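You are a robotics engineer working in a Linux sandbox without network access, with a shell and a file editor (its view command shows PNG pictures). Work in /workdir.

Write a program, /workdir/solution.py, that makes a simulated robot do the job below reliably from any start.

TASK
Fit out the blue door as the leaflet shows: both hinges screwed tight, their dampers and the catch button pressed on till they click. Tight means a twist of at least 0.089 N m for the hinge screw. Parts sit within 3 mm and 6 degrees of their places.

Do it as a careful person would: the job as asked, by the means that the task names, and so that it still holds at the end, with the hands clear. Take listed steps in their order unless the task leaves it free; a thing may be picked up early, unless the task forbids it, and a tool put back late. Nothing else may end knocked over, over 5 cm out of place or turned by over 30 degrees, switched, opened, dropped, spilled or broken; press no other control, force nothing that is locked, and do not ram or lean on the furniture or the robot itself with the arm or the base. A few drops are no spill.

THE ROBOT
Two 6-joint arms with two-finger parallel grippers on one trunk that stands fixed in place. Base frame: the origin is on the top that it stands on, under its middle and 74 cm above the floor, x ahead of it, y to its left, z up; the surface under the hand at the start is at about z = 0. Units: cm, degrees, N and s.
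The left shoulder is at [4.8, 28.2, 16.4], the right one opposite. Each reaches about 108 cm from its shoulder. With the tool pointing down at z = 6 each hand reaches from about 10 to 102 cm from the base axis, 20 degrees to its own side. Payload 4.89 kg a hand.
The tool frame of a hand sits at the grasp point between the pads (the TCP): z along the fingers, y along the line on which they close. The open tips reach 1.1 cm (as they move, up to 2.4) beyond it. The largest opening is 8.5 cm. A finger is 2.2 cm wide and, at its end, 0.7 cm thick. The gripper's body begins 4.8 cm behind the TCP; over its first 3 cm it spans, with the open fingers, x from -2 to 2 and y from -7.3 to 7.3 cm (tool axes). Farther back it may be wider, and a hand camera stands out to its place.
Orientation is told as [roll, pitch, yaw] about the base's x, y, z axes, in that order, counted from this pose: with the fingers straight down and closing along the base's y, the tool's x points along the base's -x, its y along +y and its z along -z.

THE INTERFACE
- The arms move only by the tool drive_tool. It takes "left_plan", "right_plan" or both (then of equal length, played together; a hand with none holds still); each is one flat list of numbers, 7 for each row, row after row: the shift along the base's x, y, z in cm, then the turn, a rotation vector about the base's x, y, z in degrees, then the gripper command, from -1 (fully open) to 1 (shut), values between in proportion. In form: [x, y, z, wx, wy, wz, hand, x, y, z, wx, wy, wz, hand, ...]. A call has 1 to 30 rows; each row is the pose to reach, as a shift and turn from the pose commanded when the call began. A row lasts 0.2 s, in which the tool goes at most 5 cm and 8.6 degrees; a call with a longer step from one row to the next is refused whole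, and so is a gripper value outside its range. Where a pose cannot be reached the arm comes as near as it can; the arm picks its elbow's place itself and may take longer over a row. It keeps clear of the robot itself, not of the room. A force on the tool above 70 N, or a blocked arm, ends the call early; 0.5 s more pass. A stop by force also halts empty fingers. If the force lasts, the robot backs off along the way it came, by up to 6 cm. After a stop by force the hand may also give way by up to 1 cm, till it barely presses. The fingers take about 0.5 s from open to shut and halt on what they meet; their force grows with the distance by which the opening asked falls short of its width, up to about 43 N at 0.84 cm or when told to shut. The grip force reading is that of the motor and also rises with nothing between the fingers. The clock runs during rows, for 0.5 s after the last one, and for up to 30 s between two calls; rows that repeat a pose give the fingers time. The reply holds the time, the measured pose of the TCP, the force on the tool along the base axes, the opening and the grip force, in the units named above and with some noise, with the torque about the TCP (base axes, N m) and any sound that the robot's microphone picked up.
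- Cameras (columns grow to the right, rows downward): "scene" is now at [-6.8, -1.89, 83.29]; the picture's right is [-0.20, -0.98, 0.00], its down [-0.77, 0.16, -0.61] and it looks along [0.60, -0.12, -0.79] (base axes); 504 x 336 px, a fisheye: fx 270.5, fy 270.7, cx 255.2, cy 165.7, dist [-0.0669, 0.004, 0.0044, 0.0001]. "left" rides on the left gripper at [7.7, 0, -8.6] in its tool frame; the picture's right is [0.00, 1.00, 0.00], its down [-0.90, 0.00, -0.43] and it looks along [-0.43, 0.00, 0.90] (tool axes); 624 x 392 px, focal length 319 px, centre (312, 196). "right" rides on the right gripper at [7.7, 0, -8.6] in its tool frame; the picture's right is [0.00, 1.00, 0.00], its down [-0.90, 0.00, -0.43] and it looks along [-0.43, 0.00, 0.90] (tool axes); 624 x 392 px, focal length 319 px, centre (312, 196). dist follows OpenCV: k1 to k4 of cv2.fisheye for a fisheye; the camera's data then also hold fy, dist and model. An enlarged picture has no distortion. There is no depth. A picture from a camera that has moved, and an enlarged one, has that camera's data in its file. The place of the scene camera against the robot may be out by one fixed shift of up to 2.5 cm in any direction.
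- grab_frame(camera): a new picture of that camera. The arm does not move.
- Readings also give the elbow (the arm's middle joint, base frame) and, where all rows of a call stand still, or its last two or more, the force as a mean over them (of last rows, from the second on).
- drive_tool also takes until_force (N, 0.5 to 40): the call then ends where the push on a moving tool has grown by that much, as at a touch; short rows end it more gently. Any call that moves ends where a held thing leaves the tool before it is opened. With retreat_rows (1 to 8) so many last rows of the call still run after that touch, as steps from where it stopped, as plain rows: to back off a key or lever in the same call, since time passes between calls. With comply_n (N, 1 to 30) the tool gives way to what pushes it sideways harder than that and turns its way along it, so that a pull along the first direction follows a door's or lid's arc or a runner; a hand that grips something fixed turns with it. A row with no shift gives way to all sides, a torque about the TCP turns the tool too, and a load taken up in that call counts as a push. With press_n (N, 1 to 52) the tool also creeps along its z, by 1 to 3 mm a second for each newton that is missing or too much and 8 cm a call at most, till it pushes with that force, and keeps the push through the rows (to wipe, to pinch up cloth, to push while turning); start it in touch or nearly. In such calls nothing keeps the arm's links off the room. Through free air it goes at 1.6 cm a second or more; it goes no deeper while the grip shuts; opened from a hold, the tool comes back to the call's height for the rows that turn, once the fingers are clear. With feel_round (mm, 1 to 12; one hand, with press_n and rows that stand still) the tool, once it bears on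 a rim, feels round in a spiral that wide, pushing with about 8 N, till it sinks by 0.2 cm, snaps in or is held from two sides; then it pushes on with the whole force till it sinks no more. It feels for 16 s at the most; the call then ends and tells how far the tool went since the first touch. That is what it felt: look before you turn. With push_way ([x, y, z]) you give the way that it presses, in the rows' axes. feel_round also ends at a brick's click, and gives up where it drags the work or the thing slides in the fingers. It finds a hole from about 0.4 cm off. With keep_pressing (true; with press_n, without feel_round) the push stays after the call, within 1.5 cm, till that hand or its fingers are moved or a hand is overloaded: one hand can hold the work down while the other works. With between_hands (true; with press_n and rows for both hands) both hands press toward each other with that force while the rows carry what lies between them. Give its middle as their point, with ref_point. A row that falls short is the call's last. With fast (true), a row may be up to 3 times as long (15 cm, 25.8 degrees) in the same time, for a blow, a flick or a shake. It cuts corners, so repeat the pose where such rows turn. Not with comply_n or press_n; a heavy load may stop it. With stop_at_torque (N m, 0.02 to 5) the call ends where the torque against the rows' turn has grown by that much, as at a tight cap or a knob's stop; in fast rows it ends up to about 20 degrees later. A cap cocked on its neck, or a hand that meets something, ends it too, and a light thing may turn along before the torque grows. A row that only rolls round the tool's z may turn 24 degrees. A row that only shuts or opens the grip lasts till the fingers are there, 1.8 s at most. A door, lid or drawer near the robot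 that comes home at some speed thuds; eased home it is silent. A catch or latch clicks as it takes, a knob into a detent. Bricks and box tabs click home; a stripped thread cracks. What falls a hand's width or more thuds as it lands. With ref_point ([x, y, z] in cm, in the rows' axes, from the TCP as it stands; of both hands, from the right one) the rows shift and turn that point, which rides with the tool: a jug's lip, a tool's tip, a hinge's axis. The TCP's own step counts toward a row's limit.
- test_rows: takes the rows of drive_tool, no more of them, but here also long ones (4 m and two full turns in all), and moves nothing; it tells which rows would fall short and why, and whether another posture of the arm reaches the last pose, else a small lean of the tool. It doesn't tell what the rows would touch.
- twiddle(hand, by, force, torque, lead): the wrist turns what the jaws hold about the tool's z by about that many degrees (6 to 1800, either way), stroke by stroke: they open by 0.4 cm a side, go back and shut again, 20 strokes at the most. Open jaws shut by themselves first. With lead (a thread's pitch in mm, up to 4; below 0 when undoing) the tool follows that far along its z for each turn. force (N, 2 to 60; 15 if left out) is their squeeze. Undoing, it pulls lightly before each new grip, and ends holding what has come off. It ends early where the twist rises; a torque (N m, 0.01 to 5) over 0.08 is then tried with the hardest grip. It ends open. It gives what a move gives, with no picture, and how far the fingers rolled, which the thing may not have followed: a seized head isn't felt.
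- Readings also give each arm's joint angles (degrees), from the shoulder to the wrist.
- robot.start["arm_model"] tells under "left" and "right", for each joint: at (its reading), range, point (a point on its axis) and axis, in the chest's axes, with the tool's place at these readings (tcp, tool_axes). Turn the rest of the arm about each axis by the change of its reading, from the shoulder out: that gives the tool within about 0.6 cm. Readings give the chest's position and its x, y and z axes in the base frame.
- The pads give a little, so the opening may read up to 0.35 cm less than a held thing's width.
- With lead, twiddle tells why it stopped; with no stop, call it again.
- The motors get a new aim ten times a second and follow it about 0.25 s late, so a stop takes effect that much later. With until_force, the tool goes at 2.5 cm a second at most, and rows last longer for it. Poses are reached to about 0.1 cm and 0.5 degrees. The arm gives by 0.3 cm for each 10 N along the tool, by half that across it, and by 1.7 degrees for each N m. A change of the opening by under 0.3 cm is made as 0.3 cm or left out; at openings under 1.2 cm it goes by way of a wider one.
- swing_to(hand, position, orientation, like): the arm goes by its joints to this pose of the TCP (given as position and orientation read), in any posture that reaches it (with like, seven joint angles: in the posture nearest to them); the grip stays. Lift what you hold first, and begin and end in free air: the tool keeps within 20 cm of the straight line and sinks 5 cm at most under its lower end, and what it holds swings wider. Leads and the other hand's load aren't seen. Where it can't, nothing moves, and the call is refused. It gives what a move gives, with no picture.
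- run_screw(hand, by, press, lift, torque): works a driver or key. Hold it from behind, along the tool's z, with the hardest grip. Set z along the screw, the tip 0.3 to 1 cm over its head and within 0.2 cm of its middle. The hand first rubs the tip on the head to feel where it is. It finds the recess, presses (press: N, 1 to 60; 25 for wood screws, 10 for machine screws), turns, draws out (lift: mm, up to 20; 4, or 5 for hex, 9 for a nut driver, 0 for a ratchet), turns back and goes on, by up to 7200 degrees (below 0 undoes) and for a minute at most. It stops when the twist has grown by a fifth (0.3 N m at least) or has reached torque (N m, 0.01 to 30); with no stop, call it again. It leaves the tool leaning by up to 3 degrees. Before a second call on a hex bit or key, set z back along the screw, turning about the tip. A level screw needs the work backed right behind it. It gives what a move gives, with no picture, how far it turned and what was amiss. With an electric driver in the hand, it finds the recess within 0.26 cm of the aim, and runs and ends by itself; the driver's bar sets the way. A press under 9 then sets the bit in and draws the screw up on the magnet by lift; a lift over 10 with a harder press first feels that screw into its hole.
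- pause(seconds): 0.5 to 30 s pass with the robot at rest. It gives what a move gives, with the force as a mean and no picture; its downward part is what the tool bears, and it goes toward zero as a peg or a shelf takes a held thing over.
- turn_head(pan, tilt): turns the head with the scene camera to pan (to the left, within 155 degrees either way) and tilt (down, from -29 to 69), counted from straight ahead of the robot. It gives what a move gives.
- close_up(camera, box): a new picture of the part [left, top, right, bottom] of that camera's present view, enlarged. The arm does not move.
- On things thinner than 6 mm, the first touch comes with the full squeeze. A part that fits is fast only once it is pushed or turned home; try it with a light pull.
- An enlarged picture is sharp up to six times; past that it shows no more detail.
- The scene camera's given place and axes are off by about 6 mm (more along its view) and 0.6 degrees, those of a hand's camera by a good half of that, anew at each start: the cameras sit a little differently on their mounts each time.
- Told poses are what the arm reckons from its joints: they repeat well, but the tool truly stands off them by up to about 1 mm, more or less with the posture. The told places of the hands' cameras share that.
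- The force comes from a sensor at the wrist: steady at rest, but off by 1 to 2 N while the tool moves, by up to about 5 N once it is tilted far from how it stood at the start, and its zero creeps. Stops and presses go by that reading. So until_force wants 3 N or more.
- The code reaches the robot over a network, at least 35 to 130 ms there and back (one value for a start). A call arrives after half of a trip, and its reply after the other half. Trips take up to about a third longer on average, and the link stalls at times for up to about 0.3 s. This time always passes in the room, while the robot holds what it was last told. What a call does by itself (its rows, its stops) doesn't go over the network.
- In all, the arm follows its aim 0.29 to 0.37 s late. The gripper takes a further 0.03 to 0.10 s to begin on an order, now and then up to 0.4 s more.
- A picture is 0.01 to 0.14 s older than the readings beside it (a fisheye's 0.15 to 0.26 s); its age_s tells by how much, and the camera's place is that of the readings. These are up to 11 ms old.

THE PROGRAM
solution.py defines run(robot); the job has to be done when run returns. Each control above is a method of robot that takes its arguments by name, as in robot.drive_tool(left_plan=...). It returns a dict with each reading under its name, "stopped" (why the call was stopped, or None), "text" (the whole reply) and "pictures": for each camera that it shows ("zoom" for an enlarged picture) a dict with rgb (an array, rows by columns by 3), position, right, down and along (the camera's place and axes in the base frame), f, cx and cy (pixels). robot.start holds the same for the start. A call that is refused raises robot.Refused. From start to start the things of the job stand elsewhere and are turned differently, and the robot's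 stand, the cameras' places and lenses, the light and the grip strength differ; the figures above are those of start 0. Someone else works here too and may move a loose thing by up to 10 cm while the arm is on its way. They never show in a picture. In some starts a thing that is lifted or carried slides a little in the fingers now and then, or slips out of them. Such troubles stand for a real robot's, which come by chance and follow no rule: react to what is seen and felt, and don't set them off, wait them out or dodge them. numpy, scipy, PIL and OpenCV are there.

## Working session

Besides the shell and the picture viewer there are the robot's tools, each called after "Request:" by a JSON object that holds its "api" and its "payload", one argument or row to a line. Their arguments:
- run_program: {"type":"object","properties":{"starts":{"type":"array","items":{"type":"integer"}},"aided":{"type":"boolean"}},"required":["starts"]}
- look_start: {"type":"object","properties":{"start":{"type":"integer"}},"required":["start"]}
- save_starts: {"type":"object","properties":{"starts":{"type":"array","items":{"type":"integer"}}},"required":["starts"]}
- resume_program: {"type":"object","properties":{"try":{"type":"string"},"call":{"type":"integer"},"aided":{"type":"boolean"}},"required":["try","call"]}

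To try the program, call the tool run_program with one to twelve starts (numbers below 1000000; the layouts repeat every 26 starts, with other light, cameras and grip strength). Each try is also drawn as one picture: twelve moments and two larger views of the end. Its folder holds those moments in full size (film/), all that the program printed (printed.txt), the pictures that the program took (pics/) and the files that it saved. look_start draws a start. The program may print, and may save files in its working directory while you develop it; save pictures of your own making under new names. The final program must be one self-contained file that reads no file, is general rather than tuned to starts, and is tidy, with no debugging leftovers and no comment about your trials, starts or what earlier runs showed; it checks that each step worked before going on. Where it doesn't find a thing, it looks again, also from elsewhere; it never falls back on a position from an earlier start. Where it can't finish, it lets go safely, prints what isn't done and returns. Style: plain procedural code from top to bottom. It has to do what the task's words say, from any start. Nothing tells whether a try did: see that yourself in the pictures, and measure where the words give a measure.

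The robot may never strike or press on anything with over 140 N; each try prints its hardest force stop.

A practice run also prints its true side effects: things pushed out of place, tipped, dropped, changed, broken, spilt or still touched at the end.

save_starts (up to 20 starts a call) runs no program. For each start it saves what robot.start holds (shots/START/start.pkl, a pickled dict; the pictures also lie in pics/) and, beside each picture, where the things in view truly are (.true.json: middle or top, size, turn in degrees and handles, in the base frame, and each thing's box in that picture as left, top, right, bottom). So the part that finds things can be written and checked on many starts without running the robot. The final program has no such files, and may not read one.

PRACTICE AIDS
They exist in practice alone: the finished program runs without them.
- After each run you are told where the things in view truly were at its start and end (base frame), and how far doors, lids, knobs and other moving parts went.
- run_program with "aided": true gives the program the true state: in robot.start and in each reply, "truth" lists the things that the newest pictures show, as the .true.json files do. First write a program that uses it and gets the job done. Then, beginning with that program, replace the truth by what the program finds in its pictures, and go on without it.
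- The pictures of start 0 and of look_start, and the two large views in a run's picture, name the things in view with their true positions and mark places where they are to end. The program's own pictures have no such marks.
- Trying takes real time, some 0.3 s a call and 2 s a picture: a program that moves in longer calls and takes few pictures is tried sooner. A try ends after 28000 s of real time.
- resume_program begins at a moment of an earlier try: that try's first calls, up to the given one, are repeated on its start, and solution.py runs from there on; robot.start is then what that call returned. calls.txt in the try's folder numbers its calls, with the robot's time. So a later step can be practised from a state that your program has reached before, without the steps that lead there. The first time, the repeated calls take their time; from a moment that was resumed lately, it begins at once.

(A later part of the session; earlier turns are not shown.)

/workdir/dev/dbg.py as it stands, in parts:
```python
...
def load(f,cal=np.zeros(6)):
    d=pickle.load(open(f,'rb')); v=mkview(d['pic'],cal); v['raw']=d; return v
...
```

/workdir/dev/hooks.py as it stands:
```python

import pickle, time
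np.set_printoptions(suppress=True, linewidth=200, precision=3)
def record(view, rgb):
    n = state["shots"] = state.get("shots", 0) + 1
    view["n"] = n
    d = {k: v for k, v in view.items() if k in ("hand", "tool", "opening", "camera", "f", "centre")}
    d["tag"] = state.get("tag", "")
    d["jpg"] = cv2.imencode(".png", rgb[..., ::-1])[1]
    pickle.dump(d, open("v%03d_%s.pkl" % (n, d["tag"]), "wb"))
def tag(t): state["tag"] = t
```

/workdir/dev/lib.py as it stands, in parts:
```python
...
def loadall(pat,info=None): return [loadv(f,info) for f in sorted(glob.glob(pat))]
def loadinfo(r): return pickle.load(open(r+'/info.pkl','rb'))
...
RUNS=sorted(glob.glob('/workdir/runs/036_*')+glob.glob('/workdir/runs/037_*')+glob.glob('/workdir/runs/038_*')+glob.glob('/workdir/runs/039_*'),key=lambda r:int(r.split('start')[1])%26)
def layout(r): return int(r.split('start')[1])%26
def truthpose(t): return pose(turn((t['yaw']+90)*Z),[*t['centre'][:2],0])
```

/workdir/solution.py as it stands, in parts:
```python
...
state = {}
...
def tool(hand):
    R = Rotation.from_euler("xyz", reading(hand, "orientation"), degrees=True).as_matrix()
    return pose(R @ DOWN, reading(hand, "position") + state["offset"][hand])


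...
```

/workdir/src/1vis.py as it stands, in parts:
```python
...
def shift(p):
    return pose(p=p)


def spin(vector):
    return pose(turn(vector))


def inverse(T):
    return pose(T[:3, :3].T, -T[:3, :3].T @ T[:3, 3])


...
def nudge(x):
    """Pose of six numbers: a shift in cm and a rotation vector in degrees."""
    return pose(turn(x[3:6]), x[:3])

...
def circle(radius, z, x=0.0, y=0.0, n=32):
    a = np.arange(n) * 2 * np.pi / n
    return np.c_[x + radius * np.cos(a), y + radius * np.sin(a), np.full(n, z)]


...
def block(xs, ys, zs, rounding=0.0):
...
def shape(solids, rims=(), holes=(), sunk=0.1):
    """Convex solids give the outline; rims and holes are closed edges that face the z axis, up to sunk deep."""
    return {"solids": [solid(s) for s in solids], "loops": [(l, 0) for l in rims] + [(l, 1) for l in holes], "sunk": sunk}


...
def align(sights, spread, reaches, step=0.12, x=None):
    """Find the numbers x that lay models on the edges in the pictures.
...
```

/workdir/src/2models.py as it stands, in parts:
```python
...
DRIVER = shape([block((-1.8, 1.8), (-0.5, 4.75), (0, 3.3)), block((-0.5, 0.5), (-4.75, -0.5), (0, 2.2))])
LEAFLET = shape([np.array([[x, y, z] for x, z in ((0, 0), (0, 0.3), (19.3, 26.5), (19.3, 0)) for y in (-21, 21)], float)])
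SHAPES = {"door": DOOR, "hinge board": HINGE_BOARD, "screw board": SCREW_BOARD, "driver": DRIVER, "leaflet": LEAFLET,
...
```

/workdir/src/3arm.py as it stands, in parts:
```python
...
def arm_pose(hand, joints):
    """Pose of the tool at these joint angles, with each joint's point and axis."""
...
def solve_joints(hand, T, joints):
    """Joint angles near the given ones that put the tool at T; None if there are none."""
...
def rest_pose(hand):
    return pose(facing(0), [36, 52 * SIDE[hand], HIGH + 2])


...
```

View /tmp/o.png

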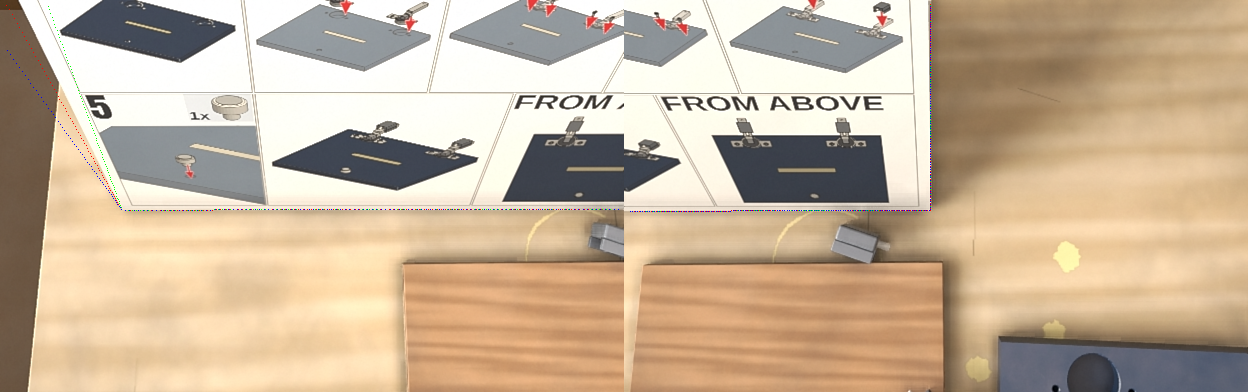

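```bash
cd /workdir/dev; cat > t.py <<'E'
from lib import *
for r in RUNS[:8]:
    info=loadinfo(r); vs=loadall(r+'/v00[2-5]_over.pkl',info)
    L=[t for t in info['truth'] if 'leaflet' in t['name']][0]
    W=truthpose(L)@shift([-9.65,0,0])
    M=shape([block((-0.0,0.1),(-21,21),(0,31))])
    def place(x,v): return inverse(v['camera'])@W@nudge([x[0],x[1],0,0,0,x[2]])@spin((33+x[3])*Y)
    x,s=align([(M,v,place) for v in vs],[.3,.3,1,5],[2,1,.6,.4,.3,.2],.3)
    print(layout(r),x,s)
E
OMP_NUM_THREADS=1 python3 t.py; grep -v "^$" ../runs/037_start54/calls.txt | sed -n 60,90p | tr '\n' ';'
```

```text
0 [ 0.15   0.153 -0.008 -2.717] 0.48888589127771737
1 [ 0.008  0.052 -0.25  -4.146] 0.2679971874313029
2 [ 0.18  -0.059 -0.048 -4.666] 0.46861503968843154
3 [ 0.147 -0.031  0.269 -4.359] 0.39741391321267683
4 [-0.037  0.142  0.789 -2.96 ] 0.49041139190246447
5 [ 0.053  0.215 -0.097 -2.398] 0.5687584377192227
6 [0.195 0.024 0.207 0.718] 0.37540049069107584
7 [-0.128  0.072 -0.007 -3.406] 0.31630131038803405
60 97.4 s drive_tool;61 97.5 s close_up;62 101.5 s drive_tool;63 101.6 s close_up;64 104.0 s drive_tool;65 104.1 s close_up;66 108.4 s drive_tool;67 108.5 s close_up;68 110.7 s drive_tool;69 110.8 s close_up;70 113.2 s drive_tool;71 113.3 s close_up;72 115.2 s drive_tool;73 115.3 s close_up;74 117.5 s drive_tool;75 117.6 s close_up;76 120.0 s drive_tool;77 120.1 s close_up;78 123.4 s drive_tool;79 126.3 s drive_tool;80 126.4 s close_up;81 129.7 s drive_tool;82 129.8 s close_up;83 132.6 s drive_tool;84 132.7 s close_up;85 136.5 s drive_tool;86 140.3 s drive_tool;87 144.1 s drive_tool;88 144.2 s close_up;89 146.2 s drive_tool;90 146.3 s close_up;
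```

```bash
cd /workdir; sed -i 's/for x, z in ((0, 0), (0, 0.3), (19.3, 26.5), (19.3, 0))/for x, z in ((0, 0), (0, 0.4), (14.5, 26.8), (19.3, 26.8), (19.3, 0))/' src/2models.py; cat src/[1-4]*.py dev/hooks.py dev/truthall.py dev/c1.py > solution.py
```

```text
(no output)
```

Request:
{"api": "run_program", "payload": {
  "starts": [65,66,67,68,69,70,71,72,73,74,75,76],
  "aided": true
}}

```text
start 65: the program ran to its end; ended at 179 s after 123 calls; force stops 0; side effects: none; picture: runs/038_start65/film.png
truly, at the start (base frame, cm): top-box door middle [31.2, 9.9, 0.9], turned -91.0 degrees; concealed hinge middle [24.6, 32.6, 2.0], turned 40.0 degrees; hinge screw middle [54.8, -4.0, 0.3], turned 24.0 degrees; soft-close damper middle [42.7, 35.2, 1.9], turned 20.0 degrees; soft-close damper middle [35.3, 31.9, 1.9], turned 64.0 degrees; hinge leaflet middle [58.3, 52.6, 13.3], turned -89.0 degrees; hinge parts board middle [30.2, 39.0, 1.1], turned -95.0 degrees; screw parts board middle [31.0, -19.5, 1.0], turned -90.0 degrees; stubby screwdriver middle [25.0, -21.0, 2.6], turned -90.0 degrees
truly, at the end (base frame, cm): top-box door middle [31.2, 9.9, 0.9], turned -91.0 degrees; hinge screw middle [31.6, -17.8, 1.2], turned 82.0 degrees; hinge screw middle [35.2, -29.8, 1.2], turned -73.0 degrees; soft-close damper middle [42.7, 35.2, 1.9], turned 20.0 degrees; catch button middle [34.8, -18.0, 1.9], turned -64.0 degrees; screw parts board middle [31.0, -19.5, 1.0], turned -90.0 degrees; stubby screwdriver middle [25.0, -21.0, 2.6], turned -90.0 degrees; hinge leaflet middle [58.3, 52.6, 13.3], turned -89.0 degrees; hinge parts board middle [30.2, 39.0, 1.1], turned -95.0 degrees
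12 36.3
cal right 9 [-0.306  0.336  0.103  0.009 -0.015 -0.169  0.309  0.002 -0.268  0.015 -0.11   0.567] 0.5537655666934621
cal left 9 [ 0.084 -0.005  0.057  0.011 -0.021 -0.088  0.056  0.164  0.182  0.118 -0.083 -0.178] 0.5215189934831067
100.0 {'left': array([-0.084,  0.007, -0.057]), 'right': array([ 0.   ,  0.   , -0.103])}
179.3 4.592799689

start 66: the program ran to its end; ended at 186 s after 121 calls; force stops 0; side effects: none; picture: runs/038_start66/film.png
truly, at the start (base frame, cm): top-box door middle [36.1, 5.5, 0.9], turned -88.0 degrees; concealed hinge middle [30.5, 29.7, 2.4], turned -83.0 degrees; hinge screw middle [47.7, -17.1, 1.2], turned -18.0 degrees; soft-close damper middle [38.4, 36.7, 1.9], turned -76.0 degrees; soft-close damper middle [45.3, 26.6, 1.9], turned 180.0 degrees; hinge leaflet middle [61.3, 41.4, 13.3], turned -88.0 degrees; screw parts board middle [36.0, -24.5, 1.0], turned -90.0 degrees; stubby screwdriver middle [30.0, -26.0, 2.6], turned -90.0 degrees; hinge parts board middle [34.7, 35.0, 1.1], turned -83.0 degrees
truly, at the end (base frame, cm): top-box door middle [36.1, 5.5, 0.9], turned -88.0 degrees; concealed hinge middle [30.5, 29.7, 2.4], turned -83.0 degrees; hinge screw middle [30.0, -15.4, 1.2], turned 18.0 degrees; hinge screw middle [34.5, -19.0, 1.2], turned -146.0 degrees; hinge screw middle [47.7, -17.1, 1.2], turned -18.0 degrees; hinge screw middle [35.8, -28.3, 1.2], turned 10.0 degrees; soft-close damper middle [38.4, 36.7, 1.9], turned -76.0 degrees; soft-close damper middle [45.3, 26.6, 1.9], turned 180.0 degrees; catch button middle [36.9, -23.5, 1.9], turned 101.0 degrees; screw parts board middle [36.0, -24.5, 1.0], turned -90.0 degrees; stubby screwdriver middle [30.0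, -26.0, 2.6], turned -90.0 degrees; hinge leaflet middle [61.3, 41.4, 13.3], turned -88.0 degrees; hinge parts board middle [34.7, 35.0, 1.1], turned -83.0 degrees
12 38.6
cal right 9 [-0.346  0.294  0.029  0.002 -0.013  0.326 -0.09  -0.499  0.696  0.012 -0.104  0.357] 0.6107050250733864
cal left 9 [ 0.006  0.025  0.159 -0.011 -0.001 -0.172 -0.179  0.297 -0.449  0.059  0.007  0.194] 0.54746970199785
106.3 {'left': array([-0.005, -0.025, -0.159]), 'right': array([ 0.   ,  0.   , -0.029])}
186.1 4.043303098

start 67: the program ran to its end; ended at 174 s after 120 calls; force stops 0; side effects: none; picture: runs/038_start67/film.png
truly, at the start (base frame, cm): top-box door middle [31.0, 0.0, 0.9], turned -90.0 degrees; concealed hinge middle [26.5, 37.5, 2.2], turned 114.0 degrees; concealed hinge middle [25.6, 27.5, 2.4], turned -92.0 degrees; hinge screw middle [55.4, -19.7, 0.3], turned 169.0 degrees; soft-close damper middle [35.5, 33.3, 1.9], turned -78.0 degrees; soft-close damper middle [35.6, 20.5, 1.8], turned 146.0 degrees; hinge leaflet middle [57.1, 43.9, 13.3], turned -87.0 degrees; screw parts board middle [31.3, -31.0, 1.0], turned -91.0 degrees
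truly, at the end (base frame, cm): top-box door middle [31.0, 0.0, 0.9], turned -90.0 degrees; concealed hinge middle [25.6, 27.5, 2.4], turned -92.0 degrees; hinge screw middle [35.2, -27.9, 1.2], turned 66.0 degrees; hinge screw middle [38.9, -39.4, 1.2], turned 168.0 degrees; soft-close damper middle [35.5, 33.3, 1.9], turned -78.0 degrees; soft-close damper middle [35.6, 20.5, 1.8], turned 146.0 degrees; screw parts board middle [31.3, -31.0, 1.0], turned -91.0 degrees; stubby screwdriver middle [25.2, -32.5, 2.6], turned -91.0 degrees; hinge leaflet middle [57.1, 43.9, 13.3], turned -87.0 degrees; hinge parts board middle [30.6, 32.1, 1.1], turned -92.0 degrees
12 37.3
cal right 9 [-0.382  0.321  0.008 -0.016 -0.018  0.001 -0.109 -0.197  0.874 -0.288 -0.299 -0.185] 0.6068707640945066
cal left 9 [ 0.033 -0.071 -0.03   0.007 -0.01  -0.117 -0.061  0.061  0.566 -0.06  -0.441 -0.005] 0.6018737275844485
102.5 {'left': array([-0.033,  0.071,  0.03 ]), 'right': array([ 0.   ,  0.   , -0.008])}
173.8 3.88419781

start 68: the program ran to its end; ended at 180 s after 124 calls; force stops 0; side effects: none; picture: runs/038_start68/film.png
truly, at the start (base frame, cm): top-box door middle [30.8, -6.0, 0.9], turned -92.0 degrees; concealed hinge middle [29.7, 34.4, 1.2], turned 148.0 degrees; concealed hinge middle [24.5, 17.3, 1.9], turned -40.0 degrees; hinge screw middle [45.0, -26.6, 0.8], turned -43.0 degrees; soft-close damper middle [42.5, 21.9, 1.9], turned -36.0 degrees; soft-close damper middle [37.2, 13.6, 1.9], turned -133.0 degrees; hinge leaflet middle [56.4, 34.3, 13.3], turned -92.0 degrees; screw parts board middle [31.0, -34.5, 1.0], turned -90.0 degrees; stubby screwdriver middle [25.0, -36.0, 2.6], turned -90.0 degrees; hinge parts board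 middle [30.1, 24.1, 1.1], turned -91.0 degrees
truly, at the end (base frame, cm): top-box door middle [30.8, -6.0, 0.9], turned -92.0 degrees; concealed hinge middle [29.7, 34.4, 1.2], turned 148.0 degrees; concealed hinge middle [24.5, 17.3, 1.9], turned -40.0 degrees; hinge screw middle [33.1, -25.6, 1.2], turned 103.0 degrees; hinge screw middle [30.9, -39.9, 1.2], turned 2.0 degrees; soft-close damper middle [42.5, 21.9, 1.9], turned -36.0 degrees; soft-close damper middle [37.2, 13.6, 1.9], turned -133.0 degrees; screw parts board middle [31.0, -34.5, 1.0], turned -90.0 degrees; stubby screwdriver middle [25.0, -36.0, 2.6], turned -90.0 degrees; hinge leaflet middle [56.4, 34.3, 13.3], turned -92.0 degrees
12 35.2
cal right 9 [-0.285  0.243 -0.026 -0.011 -0.001  0.286 -0.063  0.015  0.295 -0.016  0.207  0.043] 0.5852075390181846
cal left 9 [ 0.062  0.037  0.032 -0.002 -0.01  -0.073  0.069 -0.262  0.882 -0.18   0.348  0.183] 0.6078484743281645
98.7 {'left': array([-0.063, -0.035, -0.032]), 'right': array([0.   , 0.   , 0.026])}
179.6 3.92493832

start 69: the program ran to its end; ended at 186 s after 122 calls; force stops 0; side effects: none; picture: runs/038_start69/film.png
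truly, at the start (base frame, cm): top-box door middle [33.0, 5.7, 0.9], turned -91.0 degrees; concealed hinge middle [38.1, 47.1, 1.2], turned -91.0 degrees; concealed hinge middle [31.3, 33.5, 1.9], turned -94.0 degrees; hinge screw middle [50.0, -18.5, 0.3], turned -36.0 degrees; soft-close damper middle [48.5, 25.7, 1.9], turned -165.0 degrees; soft-close damper middle [39.2, 23.7, 1.4], turned 98.0 degrees; hinge leaflet middle [62.1, 48.7, 13.3], turned -89.0 degrees; hinge parts board middle [36.0, 34.5, 1.1], turned -90.0 degrees; screw parts board middle [35.6, -26.0, 1.0], turned -90.0 degrees; stubby screwdriver middle [29.6, -27.5, 2.6], turned -90.0 degrees
truly, at the end (base frame, cm): top-box door middle [33.0, 5.7, 0.9], turned -91.0 degrees; concealed hinge middle [38.1, 47.1, 1.2], turned -91.0 degrees; concealed hinge middle [31.3, 33.5, 1.9], turned -94.0 degrees; hinge screw middle [37.4, -36.2, 1.2], turned -136.0 degrees; soft-close damper middle [48.5, 25.7, 1.9], turned -165.0 degrees; soft-close damper middle [39.2, 23.7, 1.4], turned 98.0 degrees; catch button middle [41.6, -22.7, 1.9], turned 165.0 degrees; screw parts board middle [35.6, -26.0, 1.0], turned -90.0 degrees; stubby screwdriver middle [29.6, -27.5, 2.6], turned -90.0 degrees; hinge leaflet middle [62.1, 48.7, 13.3], turned -89.0 degrees; hinge parts board middle [36.0, 34.5, 1.1], turned -90.0 degrees
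12 37.5
cal right 9 [-0.352  0.273  0.056  0.003 -0.009  0.344 -0.191  0.249 -0.332  0.26  -0.037  0.053] 0.593476445253216
cal left 9 [ 0.105  0.03   0.023 -0.    -0.008 -0.239 -0.264  0.023 -0.27   0.193 -0.382  0.281] 0.5590471586528534
102.9 {'left': array([-0.105, -0.029, -0.023]), 'right': array([ 0.   ,  0.   , -0.056])}
186.4 3.95854808

start 70: the program ran to its end; ended at 172 s after 122 calls; force stops 0; side effects: none; picture: runs/038_start70/film.png
truly, at the start (base frame, cm): top-box door middle [27.9, -4.5, 0.9], turned -94.0 degrees; concealed hinge middle [21.1, 35.1, 1.8], turned 102.0 degrees; concealed hinge middle [21.3, 18.5, 2.1], turned 1.0 degrees; hinge screw middle [47.5, -25.0, 0.3], turned -105.0 degrees; soft-close damper middle [43.8, 22.5, 1.9], turned -25.0 degrees; soft-close damper middle [35.0, 17.3, 1.9], turned 114.0 degrees; hinge leaflet middle [57.4, 30.8, 13.3], turned -89.0 degrees; hinge parts board middle [31.0, 24.5, 1.1], turned -90.0 degrees; screw parts board middle [31.0, -34.5, 1.0], turned -90.0 degrees; stubby screwdriver middle [25.0, -36.0, 2.6], turned -90.0 degrees
truly, at the end (base frame, cm): top-box door middle [27.9, -4.5, 0.9], turned -94.0 degrees; concealed hinge middle [21.3, 18.5, 2.1], turned 1.0 degrees; hinge screw middle [35.7, -44.9, 1.2], turned -134.0 degrees; soft-close damper middle [43.8, 22.5, 1.9], turned -25.0 degrees; soft-close damper middle [35.0, 17.3, 1.9], turned 114.0 degrees; catch button middle [32.4, -33.0, 1.9], turned 145.0 degrees; screw parts board middle [31.0, -34.5, 1.0], turned -90.0 degrees; hinge leaflet middle [57.4, 30.8, 13.3], turned -89.0 degrees
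12 35.4
cal right 9 [-0.281  0.278  0.038 -0.018 -0.006 -0.35  -0.1   -0.133  0.507 -0.052 -0.331 -0.184] 0.6171775193358398
cal left 9 [-0.103  0.059 -0.061  0.006 -0.004  0.051  0.222  0.236 -0.25  -0.092  0.334 -0.244] 0.5375869878932056
98.2 {'left': array([ 0.098, -0.067,  0.061]), 'right': array([ 0.   ,  0.   , -0.038])}
171.8 3.87076891

start 71: the program ran to its end; ended at 177 s after 122 calls; force stops 0; side effects: none; picture: runs/038_start71/film.png
truly, at the start (base frame, cm): top-box door middle [31.0, 0.0, 0.9], turned -90.0 degrees; concealed hinge middle [30.8, 40.4, 1.2], turned -143.0 degrees; concealed hinge middle [23.1, 23.2, 2.4], turned -15.0 degrees; hinge screw middle [57.2, -25.1, 0.4], turned 17.0 degrees; soft-close damper middle [50.4, 14.1, 1.0], turned 163.0 degrees; soft-close damper middle [32.6, 26.3, 1.9], turned -178.0 degrees; catch button middle [22.8, -21.0, 1.9], turned 44.0 degrees; hinge leaflet middle [58.8, 40.8, 13.3], turned -90.0 degrees; screw parts board middle [31.0, -29.5, 1.0], turned -90.0 degrees; stubby screwdriver middle [25.0, -31.0, 2.6], turned -90.0 degrees; hinge parts board middle [31.0, 29.5, 1.1], turned -90.0 degrees
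truly, at the end (base frame, cm): top-box door middle [31.0, 0.0, 0.9], turned -90.0 degrees; concealed hinge middle [23.1, 23.2, 2.4], turned -15.0 degrees; hinge screw middle [34.4, -37.5, 1.2], turned -30.0 degrees; soft-close damper middle [50.4, 14.1, 1.0], turned 163.0 degrees; soft-close damper middle [32.6, 26.3, 1.9], turned -178.0 degrees; catch button middle [22.8, -21.0, 1.9], turned 44.0 degrees; screw parts board middle [31.0, -29.5, 1.0], turned -90.0 degrees; stubby screwdriver middle [25.0, -31.0, 2.6], turned -90.0 degrees; hinge leaflet middle [58.8, 40.8, 13.3], turned -90.0 degrees; hinge parts board middle [31.0, 29.5, 1.1], turned -90.0 degrees
12 36.7
cal right 9 [-0.281  0.302  0.021 -0.    -0.007  0.051 -0.142 -0.046 -0.119  0.078  0.28   0.202] 0.6462886373934796
cal left 9 [-0.01   0.021  0.04   0.006 -0.013 -0.031  0.2    0.393 -0.308 -0.09  -0.114 -0.106] 0.5907226256960013
100.7 {'left': array([ 0.01 , -0.021, -0.04 ]), 'right': array([ 0.   ,  0.   , -0.021])}
176.8 3.87797407

start 72: the program ran to its end; ended at 167 s after 120 calls; force stops 0; side effects: none; picture: runs/038_start72/film.png
truly, at the start (base frame, cm): top-box door middle [34.3, -4.4, 0.9], turned -90.0 degrees; concealed hinge middle [23.5, 29.3, 1.6], turned -83.0 degrees; concealed hinge middle [31.7, 16.9, 2.2], turned 72.0 degrees; hinge screw middle [45.3, -22.1, 0.9], turned 77.0 degrees; hinge screw middle [43.7, -46.7, 0.3], turned 143.0 degrees; soft-close damper middle [41.9, 25.2, 1.9], turned 21.0 degrees; soft-close damper middle [43.1, 19.7, 1.9], turned -90.0 degrees; hinge leaflet middle [62.4, 37.7, 13.3], turned -88.0 degrees; screw parts board middle [36.0, -34.5, 1.0], turned -90.0 degrees; hinge parts board middle [36.0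, 24.5, 1.1], turned -90.0 degrees; stubby screwdriver middle [30.0, -36.0, 2.6], turned -90.0 degrees
truly, at the end (base frame, cm): top-box door middle [34.3, -4.4, 0.9], turned -90.0 degrees; concealed hinge middle [23.5, 29.3, 1.6], turned -83.0 degrees; concealed hinge middle [31.7, 16.9, 2.2], turned 72.0 degrees; hinge screw middle [45.3, -22.1, 0.9], turned 77.0 degrees; hinge screw middle [39.9, -35.3, 1.2], turned 98.0 degrees; hinge screw middle [43.7, -46.7, 0.3], turned 143.0 degrees; soft-close damper middle [41.9, 25.2, 1.9], turned 21.0 degrees; soft-close damper middle [43.1, 19.7, 1.9], turned -90.0 degrees; screw parts board middle [36.0, -34.5, 1.0], turned -90.0 degrees; stubby screwdriver middle [30.0, -36.0, 2.6], turned -90.0 degrees; hinge leaflet middle [62.4, 37.7, 13.3], turned -88.0 degrees
12 35.8
cal right 9 [-0.234  0.317  0.052 -0.014 -0.004  0.046 -0.02  -0.274 -0.753  0.183 -0.087 -0.146] 0.5377689464550811
cal left 9 [-0.02   0.031  0.024  0.017 -0.013 -0.15  -0.007  0.192 -0.586 -0.031 -0.236  0.43 ] 0.46832985908845115
99.4 {'left': array([ 0.02 , -0.031, -0.024]), 'right': array([ 0.   ,  0.   , -0.052])}
166.6 3.906013199

start 73: the program ran to its end; ended at 184 s after 122 calls; force stops 0; side effects: none; picture: runs/038_start73/film.png
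truly, at the start (base frame, cm): top-box door middle [36.0, 0.0, 0.9], turned -90.0 degrees; concealed hinge middle [24.7, 42.0, 1.7], turned 61.0 degrees; concealed hinge middle [30.8, 26.1, 2.2], turned 80.0 degrees; hinge screw middle [41.2, -17.1, 0.4], turned 46.0 degrees; hinge screw middle [52.7, -29.3, 0.3], turned -95.0 degrees; hinge screw middle [43.1, -42.1, 0.9], turned -81.0 degrees; soft-close damper middle [54.1, 13.5, 1.0], turned 21.0 degrees; soft-close damper middle [32.1, 18.7, 1.4], turned -75.0 degrees; screw parts board middle [36.4, -30.3, 1.0], turned -87.0 degrees; stubby screwdriver middle [30.5, -32.1, 2.6], turned -87.0 degrees; hinge leaflet middle [60.4, 42.5, 13.3], turned -93.0 degrees; hinge parts board middle [32.8, 30.3, 1.1], turned -93.0 degrees
truly, at the end (base frame, cm): top-box door middle [36.0, 0.0, 0.9], turned -90.0 degrees; concealed hinge middle [30.8, 26.1, 2.2], turned 80.0 degrees; hinge screw middle [52.7, -29.3, 0.3], turned -95.0 degrees; hinge screw middle [43.1, -42.1, 0.9], turned -81.0 degrees; soft-close damper middle [54.1, 13.5, 1.0], turned 21.0 degrees; soft-close damper middle [32.1, 18.7, 1.4], turned -75.0 degrees; screw parts board middle [36.4, -30.3, 1.0], turned -87.0 degrees; stubby screwdriver middle [30.5, -32.1, 2.6], turned -87.0 degrees; hinge leaflet middle [60.4, 42.5, 13.3], turned -93.0 degrees; hinge parts board middle [32.8, 30.3, 1.1], turned -93.0 degrees
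12 37.0
cal right 9 [-0.285  0.313  0.046  0.014  0.002  0.079  0.027  0.365 -0.717  0.106 -0.109  0.325] 0.5266059230419663
cal left 9 [-0.044  0.041 -0.073  0.013  0.     0.013  0.097  0.32  -0.047  0.269  0.084  0.13 ] 0.5501969791666728
103.5 {'left': array([ 0.044, -0.041,  0.073]), 'right': array([ 0.   ,  0.   , -0.046])}
183.6 4.007336858

start 74: the program ran to its end; ended at 180 s after 120 calls; force stops 0; side effects: none; picture: runs/038_start74/film.png
truly, at the start (base frame, cm): top-box door middle [36.0, -5.0, 0.9], turned -90.0 degrees; concealed hinge middle [38.9, 38.3, 1.3], turned 3.0 degrees; concealed hinge middle [25.3, 15.4, 1.7], turned 90.0 degrees; hinge screw middle [57.1, -24.0, 0.4], turned -44.0 degrees; soft-close damper middle [48.1, 24.2, 1.9], turned 130.0 degrees; soft-close damper middle [40.1, 16.7, 1.9], turned 93.0 degrees; hinge leaflet middle [62.6, 36.2, 13.3], turned -88.0 degrees; hinge parts board middle [36.0, 24.5, 1.1], turned -90.0 degrees; screw parts board middle [36.0, -34.5, 1.0], turned -90.0 degrees; stubby screwdriver middle [30.0, -36.0, 2.6], turned -90.0 degrees
truly, at the end (base frame, cm): top-box door middle [36.0, -5.0, 0.9], turned -90.0 degrees; concealed hinge middle [38.9, 38.3, 1.3], turned 3.0 degrees; concealed hinge middle [25.3, 15.4, 1.7], turned 90.0 degrees; hinge screw middle [36.9, -24.1, 1.2], turned -153.0 degrees; hinge screw middle [34.5, -30.3, 1.2], turned 60.0 degrees; hinge screw middle [57.1, -24.0, 0.4], turned -44.0 degrees; hinge screw middle [36.2, -37.6, 1.2], turned -117.0 degrees; soft-close damper middle [48.1, 24.2, 1.9], turned 130.0 degrees; soft-close damper middle [40.1, 16.7, 1.9], turned 93.0 degrees; catch button middle [30.3, -24.1,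 1.9], turned -5.0 degrees; screw parts board middle [36.0, -34.5, 1.0], turned -90.0 degrees; stubby screwdriver middle [30.0, -36.0, 2.6], turned -90.0 degrees; hinge leaflet middle [62.6, 36.2, 13.3], turned -88.0 degrees
12 37.4
cal right 9 [-0.329  0.279  0.036  0.008  0.005  0.034  0.218 -0.22   0.316 -0.201 -0.212 -0.268] 0.5873022963052725
cal left 9 [ 0.014  0.04  -0.021  0.026 -0.006 -0.113  0.187 -0.206 -0.864 -0.054  0.159  0.574] 0.5050934555433955
102.8 {'left': array([-0.014, -0.04 ,  0.021]), 'right': array([ 0.   ,  0.   , -0.036])}
179.8 3.88523857

start 75: the program ran to its end; ended at 188 s after 123 calls; force stops 0; side effects: none; picture: runs/038_start75/film.png
truly, at the start (base frame, cm): top-box door middle [31.7, -11.0, 0.9], turned -90.0 degrees; concealed hinge middle [34.0, 23.9, 1.9], turned -143.0 degrees; concealed hinge middle [32.0, 13.4, 2.4], turned -82.0 degrees; hinge screw middle [41.3, -33.8, 1.2], turned 31.0 degrees; hinge screw middle [50.5, -41.0, 0.4], turned 79.0 degrees; hinge screw middle [41.4, -46.1, 1.2], turned 23.0 degrees; soft-close damper middle [49.2, 24.1, 1.4], turned -148.0 degrees; soft-close damper middle [45.2, 10.0, 1.9], turned -147.0 degrees; hinge leaflet middle [62.7, 28.0, 13.3], turned -90.0 degrees; screw parts board middle [35.2, -40.0, 1.0], turned -88.0 degrees; stubby screwdriver middle [29.3, -41.7, 2.6], turned -88.0 degrees; hinge parts board middle [36.0, 18.9, 1.1], turned -82.0 degrees
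truly, at the end (base frame, cm): top-box door middle [31.7, -11.0, 0.9], turned -90.0 degrees; concealed hinge middle [34.0, 23.9, 1.9], turned -143.0 degrees; concealed hinge middle [32.0, 13.4, 2.4], turned -82.0 degrees; hinge screw middle [41.3, -33.8, 1.2], turned 31.0 degrees; hinge screw middle [50.5, -41.0, 0.4], turned 79.0 degrees; hinge screw middle [41.4, -46.1, 1.2], turned 23.0 degrees; soft-close damper middle [49.2, 24.1, 1.4], turned -148.0 degrees; soft-close damper middle [45.2, 10.0, 1.9], turned -147.0 degrees; catch button middle [35.6, -38.5, 1.9], turned -85.0 degrees; screw parts board middle [35.2, -40.0, 1.0], turned -88.0 degrees
12 38.5
cal right 9 [-0.305  0.339 -0.005 -0.004 -0.009 -0.438  0.368 -0.055  0.387  0.074  0.11  -0.115] 0.634531873272996
cal left 9 [ 0.011  0.005  0.014  0.007  0.007 -0.076  0.19  -0.213 -0.151  0.013  0.005  0.374] 0.6285884350708281
104.4 {'left': array([-0.011, -0.005, -0.014]), 'right': array([0.   , 0.   , 0.005])}
187.5 3.808266987

start 76: the program ran to its end; ended at 473 s after 400 calls; force stops 0; side effects: none; picture: runs/038_start76/film.png
truly, at the start (base frame, cm): top-box door middle [36.1, 3.5, 0.9], turned -90.0 degrees; concealed hinge middle [28.2, 32.9, 2.2], turned 75.0 degrees; hinge screw middle [46.0, -19.4, 1.2], turned 24.0 degrees; hinge screw middle [54.9, -15.8, 0.3], turned -150.0 degrees; soft-close damper middle [41.8, 38.6, 1.9], turned -99.0 degrees; soft-close damper middle [41.3, 32.6, 1.9], turned -165.0 degrees; hinge leaflet middle [62.6, 44.1, 13.3], turned -88.0 degrees; screw parts board middle [35.1, -25.8, 1.0], turned -97.0 degrees; stubby screwdriver middle [28.9, -26.5, 2.6], turned -97.0 degrees; hinge parts board middle [34.0,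 35.0, 1.1], turned -99.0 degrees
truly, at the end (base frame, cm): top-box door middle [36.1, 3.5, 0.9], turned -90.0 degrees; concealed hinge middle [28.2, 32.9, 2.2], turned 75.0 degrees; hinge screw middle [46.0, -19.4, 1.2], turned 24.0 degrees; hinge screw middle [37.3, -17.2, 1.2], turned 20.0 degrees; hinge screw middle [34.8, -27.5, 1.2], turned -163.0 degrees; soft-close damper middle [41.8, 38.6, 1.9], turned -99.0 degrees; soft-close damper middle [41.3, 32.6, 1.9], turned -165.0 degrees; catch button middle [31.2, -19.0, 1.9], turned 98.0 degrees; screw parts board middle [35.1, -25.8, 1.0], turned -97.0 degrees; stubby screwdriver middle [28.9, -26.5, 2.6], turned -97.0 degrees; hinge leaflet middle [62.6, 44.1, 13.3], turned -88.0 degrees; hinge parts board middle [34.0, 35.0, 1.1], turned -99.0 degrees
12 39.2
cal right 9 [-0.347  0.351  0.04   0.001 -0.006  0.279 -0.056 -0.018  0.268 -0.244 -0.392 -0.256] 0.6100389193132004
cal left 9 [ 0.05  -0.035  0.005 -0.002 -0.008 -0.118 -0.102  0.079  0.228 -0.022  0.135 -0.024] 0.5824657224229677
106.5 {'left': array([-0.05 ,  0.035, -0.005]), 'right': array([ 0.  ,  0.  , -0.04])}
few views {'name': 'concealed hinge', 'centre': [28.2, 32.9, 2.2], 'yaw': 75.0, 'tilt': 8} 1
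few views {'name': 'soft-close damper', 'centre': [41.3, 32.6, 1.9], 'yaw': -165.0, 'tilt': 0} 0
473.2 7.916331179
```

```bash
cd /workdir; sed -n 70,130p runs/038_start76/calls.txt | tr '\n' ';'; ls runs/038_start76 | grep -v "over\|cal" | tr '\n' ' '
```

```text
70 116.2 s drive_tool;71 116.3 s close_up;72 118.4 s drive_tool;73 118.5 s close_up;74 120.5 s drive_tool;75 120.7 s close_up;76 124.5 s drive_tool;77 124.6 s close_up;78 127.1 s drive_tool;79 127.2 s close_up;80 128.3 s drive_tool;81 132.3 s drive_tool;82 137.2 s drive_tool;83 138.3 s drive_tool;84 139.3 s drive_tool;85 140.3 s drive_tool;86 141.3 s drive_tool;87 142.4 s drive_tool;88 143.4 s drive_tool;89 144.4 s drive_tool;90 145.5 s drive_tool;91 146.5 s drive_tool;92 147.6 s drive_tool;93 148.7 s drive_tool;94 149.7 s drive_tool;95 150.8 s drive_tool;96 151.8 s drive_tool;97 152.8 s drive_tool;98 153.9 s drive_tool;99 154.9 s drive_tool;100 155.9 s drive_tool;101 156.9 s drive_tool;102 158.0 s drive_tool;103 159.0 s drive_tool;104 160.0 s drive_tool;105 161.1 s drive_tool;106 162.1 s drive_tool;107 163.1 s drive_tool;108 164.1 s drive_tool;109 165.2 s drive_tool;110 166.2 s drive_tool;111 167.3 s drive_tool;112 168.7 s drive_tool;113 169.7 s drive_tool;114 170.7 s drive_tool;115 171.8 s drive_tool;116 173.6 s drive_tool;117 174.6 s drive_tool;118 175.7 s drive_tool;119 176.7 s drive_tool;120 177.7 s drive_tool;121 178.8 s drive_tool;122 179.8 s drive_tool;123 180.8 s drive_tool;124 181.8 s drive_tool;125 182.9 s drive_tool;126 183.9 s drive_tool;127 184.9 s drive_tool;128 185.9 s drive_tool;129 187.0 s drive_tool;130 188.0 s drive_tool;film film.png info.pkl pics printed.txt solution.py v031_hinge6.pkl v032_hinge6.pkl v033_hinge6.pkl v034_damper3.pkl v035_damper3.pkl v036_damper3.pkl v037_hinge0.pkl v038_screw2.pkl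 v039_screw2.pkl v040_screw2.pkl v041_screw7.pkl v042_screw7.pkl v043_screw7.pkl v044_button5.pkl v045_button5.pkl v046_button5.pkl v047_screw1.pkl v048_screw1.pkl v049_screw1.pkl v050_screw8.pkl v051_screw8.pkl v052_screw8.pkl 
```

View /workdir/runs/038_start76/film.png

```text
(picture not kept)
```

```bash
cd /workdir; cat >> dev/hooks.py <<'E'
_call = call
_log = open("log.txt", "w")
def note(*a): print(*a, file=_log, flush=True)
def call(name, **arguments):
    try: reply = _call(name, **arguments)
    except Exception as e:
        note("REFUSED", name, e); raise
    state["calls"] = state.get("calls", 0) + 1
    if name != "close_up":
        h = arguments.get("hand") or ("left" if "left_plan" in arguments else "right")
        opts = {k: v for k, v in arguments.items() if "plan" not in k}
        extra = [l for l in reply["text"].split("\n") if l.startswith("heard") or not any(l.startswith(p) for p in ("left_", "right_", "clock", "chest", "head"))]
        if h + "_position" in reply:
            note(state["calls"], state.get("tag", ""), h[0], "t", reply["clock"], "n", len(arguments.get(h + "_plan", [])) // 7, opts or "", "p", np.round(tool(h)[:3, 3], 2), "o", reply[h + "_orientation"], "F", reply[h + "_contact_force"],
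             "Tq", reply[h + "_torque"], "w", reply[h + "_width"], "g", reply[h + "_finger_force"], "J", np.round(reply[h + "_joint angles"]).astype(int), "|", reply["stopped"] or "", " ".join(extra)[:300])
    return reply
E
cat src/[1-4]*.py dev/hooks.py dev/truthall.py dev/c1.py > solution.py
```

```text
(no output)
```

Request:
{"api": "run_program", "payload": {
  "starts": [76,77],
  "aided": true
}}

```text
start 76: the program ran to its end; ended at 472 s after 399 calls; force stops 0; side effects: none; picture: runs/039_start76/film.png
truly, at the start (base frame, cm): top-box door middle [36.1, 3.5, 0.9], turned -90.0 degrees; concealed hinge middle [28.2, 32.9, 2.2], turned 75.0 degrees; hinge screw middle [46.0, -19.4, 1.2], turned 24.0 degrees; hinge screw middle [54.9, -15.8, 0.3], turned -150.0 degrees; soft-close damper middle [41.8, 38.6, 1.9], turned -99.0 degrees; soft-close damper middle [41.3, 32.6, 1.9], turned -165.0 degrees; hinge leaflet middle [62.6, 44.1, 13.3], turned -88.0 degrees; screw parts board middle [35.1, -25.8, 1.0], turned -97.0 degrees; stubby screwdriver middle [28.9, -26.5, 2.6], turned -97.0 degrees; hinge parts board middle [34.0, 35.0, 1.1], turned -99.0 degrees
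truly, at the end (base frame, cm): top-box door middle [36.1, 3.5, 0.9], turned -90.0 degrees; concealed hinge middle [28.2, 32.9, 2.2], turned 75.0 degrees; hinge screw middle [46.0, -19.4, 1.2], turned 24.0 degrees; hinge screw middle [37.3, -17.2, 1.2], turned 20.0 degrees; hinge screw middle [34.8, -27.5, 1.2], turned -163.0 degrees; soft-close damper middle [41.8, 38.6, 1.9], turned -99.0 degrees; soft-close damper middle [41.3, 32.6, 1.9], turned -165.0 degrees; catch button middle [31.2, -19.0, 1.9], turned 98.0 degrees; screw parts board middle [35.1, -25.8, 1.0], turned -97.0 degrees; stubby screwdriver middle [28.9, -26.5, 2.6], turned -97.0 degrees; hinge leaflet middle [62.6, 44.1, 13.3], turned -88.0 degrees; hinge parts board middle [34.0, 35.0, 1.1], turned -99.0 degrees
12 39.1
cal right 9 [-0.33   0.354  0.042 -0.002 -0.002  0.251 -0.074  0.02   0.289 -0.16  -0.357 -0.245] 0.6219526108725478
cal left 9 [ 0.044 -0.048  0.027  0.007 -0.013 -0.079 -0.129  0.103  0.191 -0.011  0.168  0.029] 0.639993390794044
106.2 {'left': array([-0.044,  0.048, -0.027]), 'right': array([ 0.   ,  0.   , -0.042])}
few views {'name': 'concealed hinge', 'centre': [28.2, 32.9, 2.2], 'yaw': 75.0, 'tilt': 8} 1
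few views {'name': 'soft-close damper', 'centre': [41.3, 32.6, 1.9], 'yaw': -165.0, 'tilt': 0} 0
472.0 8.001251886

start 77: the program ran to its end; ended at 182 s after 122 calls; force stops 0; side effects: none; picture: runs/039_start77/film.png
truly, at the start (base frame, cm): top-box door middle [28.0, -0.8, 0.9], turned -89.0 degrees; concealed hinge middle [23.9, 43.2, 1.2], turned -64.0 degrees; concealed hinge middle [32.5, 26.1, 1.9], turned 80.0 degrees; soft-close damper middle [43.6, 29.2, 1.9], turned 37.0 degrees; soft-close damper middle [39.9, 18.3, 1.9], turned -15.0 degrees; hinge leaflet middle [58.3, 38.3, 13.3], turned -89.0 degrees; hinge parts board middle [30.5, 29.8, 1.1], turned -92.0 degrees; screw parts board middle [31.0, -29.5, 1.0], turned -90.0 degrees; stubby screwdriver middle [25.0, -31.0, 2.6], turned -90.0 degrees
truly, at the end (base frame, cm): top-box door middle [28.0, -0.8, 0.9], turned -89.0 degrees; concealed hinge middle [32.5, 26.1, 1.9], turned 80.0 degrees; hinge screw middle [30.3, -22.1, 1.2], turned -129.0 degrees; hinge screw middle [33.5, -30.9, 1.2], turned 89.0 degrees; hinge screw middle [30.5, -32.2, 1.2], turned -18.0 degrees; soft-close damper middle [43.6, 29.2, 1.9], turned 37.0 degrees; soft-close damper middle [39.9, 18.3, 1.9], turned -15.0 degrees; catch button middle [30.4, -27.2, 1.9], turned 167.0 degrees; screw parts board middle [31.0, -29.5, 1.0], turned -90.0 degrees; stubby screwdriver middle [25.0, -31.0, 2.6], turned -90.0 degrees; hinge leaflet middle [58.3, 38.3, 13.3], turned -89.0 degrees; hinge parts board middle [30.5, 29.8, 1.1], turned -92.0 degrees
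12 37.3
cal right 9 [-0.289  0.288 -0.037 -0.012 -0.008 -0.214  0.173 -0.008 -0.183  0.015  0.067 -0.079] 0.6041578615033003
cal left 9 [-0.007  0.016 -0.016  0.008 -0.016 -0.001  0.135 -0.121 -0.792 -0.002 -0.03   0.156] 0.6122966999864069
102.0 {'left': array([ 0.007, -0.016,  0.016]), 'right': array([0.   , 0.   , 0.037])}
182.2 3.615614089
```

```bash
cd /workdir; awk '$1>=76 && $1<=86' runs/039_start76/log.txt | cut -c1-420; awk '$1==111 || $1==112||$1==116 || $1==117' runs/039_start76/log.txt | cut -c1-420; grep -c . runs/039_start77/log.txt; cut -d'|' -f2 runs/039_start77/log.txt | sort | uniq -c | sort -rn | head -5
```

```text
76 damper3 l t 124.1 n 15  p [49.26 41.98 11.74] o [0.3, -2.4, 90.0] F [-0.4, -0.1, -0.3] Tq [0.01, -0.09, 0.0] w 8.5 g 0.0 J [-16  -1   0 126 126  92  73] |  left joints allow a turn about the tool's z of: [240.0, -100.0]
78 hinge0 l t 126.7 n 8  p [28.3  44.94 13.4 ] o [-0.1, 37.5, 89.9] F [0.6, -0.9, -1.8] Tq [0.0, 0.11, -0.03] w 8.5 g 0.0 J [-66 -26   0 141  79  76  19] |  left joints allow a turn about the tool's z of: [100.0, 0.0]
80 hinge0 l t 127.9 n 16  p [28.41 44.66 13.41] o [-0.1, 37.5, 89.9] F [0.4, -0.8, -1.5] Tq [0.0, 0.08, -0.02] w 8.5 g 0.2 J [-66 -26   0 141  79  76  19] |  left hand out of reach, approached as far as the arm can: row 1 (row 1: the arm would meet the robot's body; short by 3.4 cm and 0.0 degrees) left joints allow a turn about the tool's z of: [100.0, 0.0]
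81 hinge0 l t 131.9 n 16  p [13.77 68.87 15.8 ] o [-0.6, 10.9, 68.6] F [-0.1, -0.5, -0.5] Tq [0.1, 0.0, 0.01] w 8.5 g 0.1 J [-98 -23   0 134 101  95 -29] |  left joints allow a turn about the tool's z of: [140.0, -200.0]
82 hinge0 l t 136.8 n 20  p [19.13 44.2  35.03] o [-2.6, 3.9, 7.4] F [0.0, 0.4, -0.3] Tq [-0.06, 0.01, 0.01] w 8.5 g 0.0 J [-76 -58   0 116  54  93 -68] |  left hand out of reach, approached as far as the arm can: row 20 (row 20: the arm would meet the robot's body; short by 1.2 cm and 3.0 degrees) left joints allow a turn about the tool's z of: [0.0, -240.0] the left forearm leant on something, up to 45 N hardest pr
83 hinge0 l t 137.8 n 20  p [19.15 44.17 35.03] o [-2.6, 3.8, 7.5] F [-0.1, 0.8, -0.6] Tq [-0.12, 0.01, 0.01] w 8.5 g 0.1 J [-76 -58   0 116  54  93 -69] |  left hand out of reach, approached as far as the arm can: row 1 (row 1: the arm would meet the robot's body; short by 2.9 cm and 7.0 degrees) left joints allow a turn about the tool's z of: [0.0, -240.0] the left forearm leant on something, up to 25 N hardest pre
84 hinge0 l t 138.9 n 18  p [19.15 44.17 35.03] o [-2.6, 3.8, 7.5] F [0.0, 0.7, -0.3] Tq [-0.1, 0.01, 0.02] w 8.5 g 0.1 J [-76 -58   0 116  54  93 -69] |  left hand out of reach, approached as far as the arm can: row 1 (row 1: the arm would meet the robot's body; short by 1.8 cm and 6.0 degrees) left joints allow a turn about the tool's z of: [0.0, -240.0] hardest press of base, trunk or arm so far: 45 N
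85 hinge0 l t 139.9 n 10  p [19.15 44.17 35.03] o [-2.6, 3.8, 7.5] F [-0.1, 0.6, -0.4] Tq [-0.09, 0.0, 0.02] w 8.5 g 0.1 J [-76 -58   0 116  54  93 -69] |  left hand out of reach, approached as far as the arm can: row 1 (row 1: the arm would meet the robot's body; short by 3.6 cm and 1.0 degrees) left joints allow a turn about the tool's z of: [0.0, -240.0] hardest press of base, trunk or arm so far: 45 N
86 hinge0 l t 140.9 n 10  p [19.15 44.17 35.03] o [-2.6, 3.8, 7.5] F [0.2, 0.6, -0.3] Tq [-0.09, 0.04, 0.02] w 8.5 g 0.2 J [-76 -58   0 116  54  93 -69] |  left hand out of reach, approached as far as the arm can: row 1 (row 1: the arm would meet the robot's body; short by 2.9 cm and 6.0 degrees) left joints allow a turn about the tool's z of: [0.0, -240.0] hardest press of base, trunk or arm so far: 45 N
111 hinge0 l t 166.8 n 14  p [19.15 44.17 35.03] o [-2.6, 3.8, 7.5] F [0.2, 0.7, -0.4] Tq [-0.1, 0.05, 0.02] w 8.5 g 0.0 J [-76 -58   0 116  54  93 -69] |  left hand out of reach, approached as far as the arm can: row 1 (row 1: the arm would meet the robot's body; short by 3.6 cm and 0.0 degrees) left joints allow a turn about the tool's z of: [0.0, -240.0] hardest press of base, trunk or arm so far: 45 N
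112 hinge0 l t 168.2 n 14  p [19.28 44.22 30.82] o [-3.5, -1.2, -3.7] F [0.0, -0.2, -0.1] Tq [0.03, -0.01, 0.04] w 8.5 g 0.0 J [-102  -70    0  121   48   90 -106] |  left hand out of reach, approached as far as the arm can: row 3 (row 3: the arm can't take that pose from this posture; short by 2.1 cm and 6.0 degrees) left joints allow a turn about the tool's z of: [70.0, -290.0] hardest press of base, trunk or arm s
116 hinge0 l t 173.7 n 14  p [20.46 43.13 35.03] o [-4.2, 0.0, 10.9] F [-0.2, 0.2, -0.6] Tq [-0.05, -0.02, 0.01] w 8.5 g 0.0 J [-79 -60   0 116  52  88 -68] |  left hand out of reach, approached as far as the arm can: row 7 (row 7: the arm would meet the robot's body; short by 0.8 cm and 8.0 degrees) left joints allow a turn about the tool's z of: [10.0, -240.0] hardest press of base, trunk or arm so far: 45 N stops 
117 hinge0 l t 174.7 n 14  p [20.46 43.12 35.03] o [-4.2, 0.0, 10.9] F [-0.2, 0.4, -0.5] Tq [-0.06, -0.02, 0.02] w 8.5 g 0.1 J [-79 -60   0 116  52  88 -68] |  left hand out of reach, approached as far as the arm can: row 1 (row 1: the arm would meet the robot's body; short by 0.8 cm and 8.0 degrees) left joints allow a turn about the tool's z of: [10.0, -240.0] hardest press of base, trunk or arm so far: 45 N stops 
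65
      5   right joints allow a turn about the tool's z of: [150.0, -190.0]
      4   right joints allow a turn about the tool's z of: [180.0, -160.0]
      4   right joints allow a turn about the tool's z of: [160.0, -180.0]
      3   right joints allow a turn about the tool's z of: [210.0, -130.0]
      3   right joints allow a turn about the tool's z of: [190.0, -150.0]
```

```bash
cd /workdir/dev; cat > t.py <<'E'
from lib import *
import json
s=pickle.load(open('/workdir/shots/0/start.pkl','rb'))
class R: start=s
state['robot']=R
p=s['pictures']['scene']
im=cv2.resize(p['rgb'][...,::-1],None,fx=2,fy=2,interpolation=cv2.INTER_CUBIC)
A=np.stack([p['right'],p['down'],p['along']],1)
K=np.array([[p['f'],0,p['cx']],[0,p['fy'],p['cy']],[0,0,1]])
def pr(P):
    c=(np.array(P,float)-p['position'])@A
    return cv2.fisheye.projectPoints(c[None],np.zeros(3),np.zeros(3),K,np.array(p['dist']))[0][0]
for x,col in ((0,(0,255,0)),(-5,(0,255,255)),(-10,(0,0,255))):
    for u in pr([[x,0,z] for z in range(0,80,5)]): cv2.circle(im,(int(u[0]*2),int(u[1]*2)),2,col,-1)
for u in pr([[0,y,0] for y in range(-10,11,2)]): cv2.circle(im,(int(u[0]*2),int(u[1]*2)),1,(255,255,255),-1)
cv2.imwrite('/tmp/o.png',im)
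for J in ([-66,-26,0,141,79,76,19],[-76,-58,0,116,54,93,-69],[-79,-60,0,116,52,88,-68],[-102,-70,0,121,48,90,-106],[-98,-23,0,134,101,95,-29]):
    T,pts,ax=arm_pose('left',np.array(J,float)); print(J,T[:3,3]); print(pts[:4].round(1).tolist())
J=solve_joints('left',rest_pose('left'),np.array(s['left_joint angles'],float)); print(J, arm_pose('left',J)[1])
J=solve_joints('right',rest_pose('right'),np.array(s['right_joint angles'],float)); print(J, arm_pose('right',J)[1])
E
OMP_NUM_THREADS=1 python3 t.py
```

```text
[-66, -26, 0, 141, 79, 76, 19] [28.142 44.384 13.14 ]
[[6.0, 42.0, 16.4], [18.6, 36.4, 16.4], [-0.9, 24.7, 54.6], [13.5, 57.2, 38.0]]
[-76, -58, 0, 116, 54, 93, -69] [19.101 44.394 34.874]
[[6.0, 42.0, 16.4], [19.4, 38.7, 16.4], [-2.0, 6.9, 38.9], [6.0, 39.1, 59.7]]
[-79, -60, 0, 116, 52, 88, -68] [20.742 43.191 34.731]
[[6.0, 42.0, 16.4], [19.5, 39.4, 16.4], [-0.3, 5.7, 37.6], [5.9, 37.6, 59.6]]
[-102, -70, 0, 121, 48, 90, -106] [19.261 44.051 30.899]
[[6.0, 42.0, 16.4], [19.5, 44.9, 16.4], [15.0, 3.1, 30.9], [8.7, 32.9, 55.6]]
[-98, -23, 0, 134, 101, 95, -29] [13.612 68.972 15.978]
[[6.0, 42.0, 16.4], [19.7, 43.9, 16.4], [9.0, 25.6, 55.5], [3.9, 61.9, 41.5]]
[-43.483 -27.887   0.    107.252  79.365  89.997 -43.489] [[ 6.    42.    16.39 ]
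 [15.497 31.989 16.39 ]
 [-7.942 27.805 53.955]
 [20.012 54.328 61.187]
 [28.755 45.11  61.187]
 [36.01  51.994 51.194]]
[-43.514 -27.894   0.    107.247  79.352  89.998 -43.517] [[  6.    -42.     16.39 ]
 [ 15.502 -31.987  16.39 ]
 [ -7.943 -27.803  53.953]
 [ 19.993 -54.325  61.201]
 [ 28.74  -45.113  61.201]
 [ 35.992 -51.999  51.199]]
```

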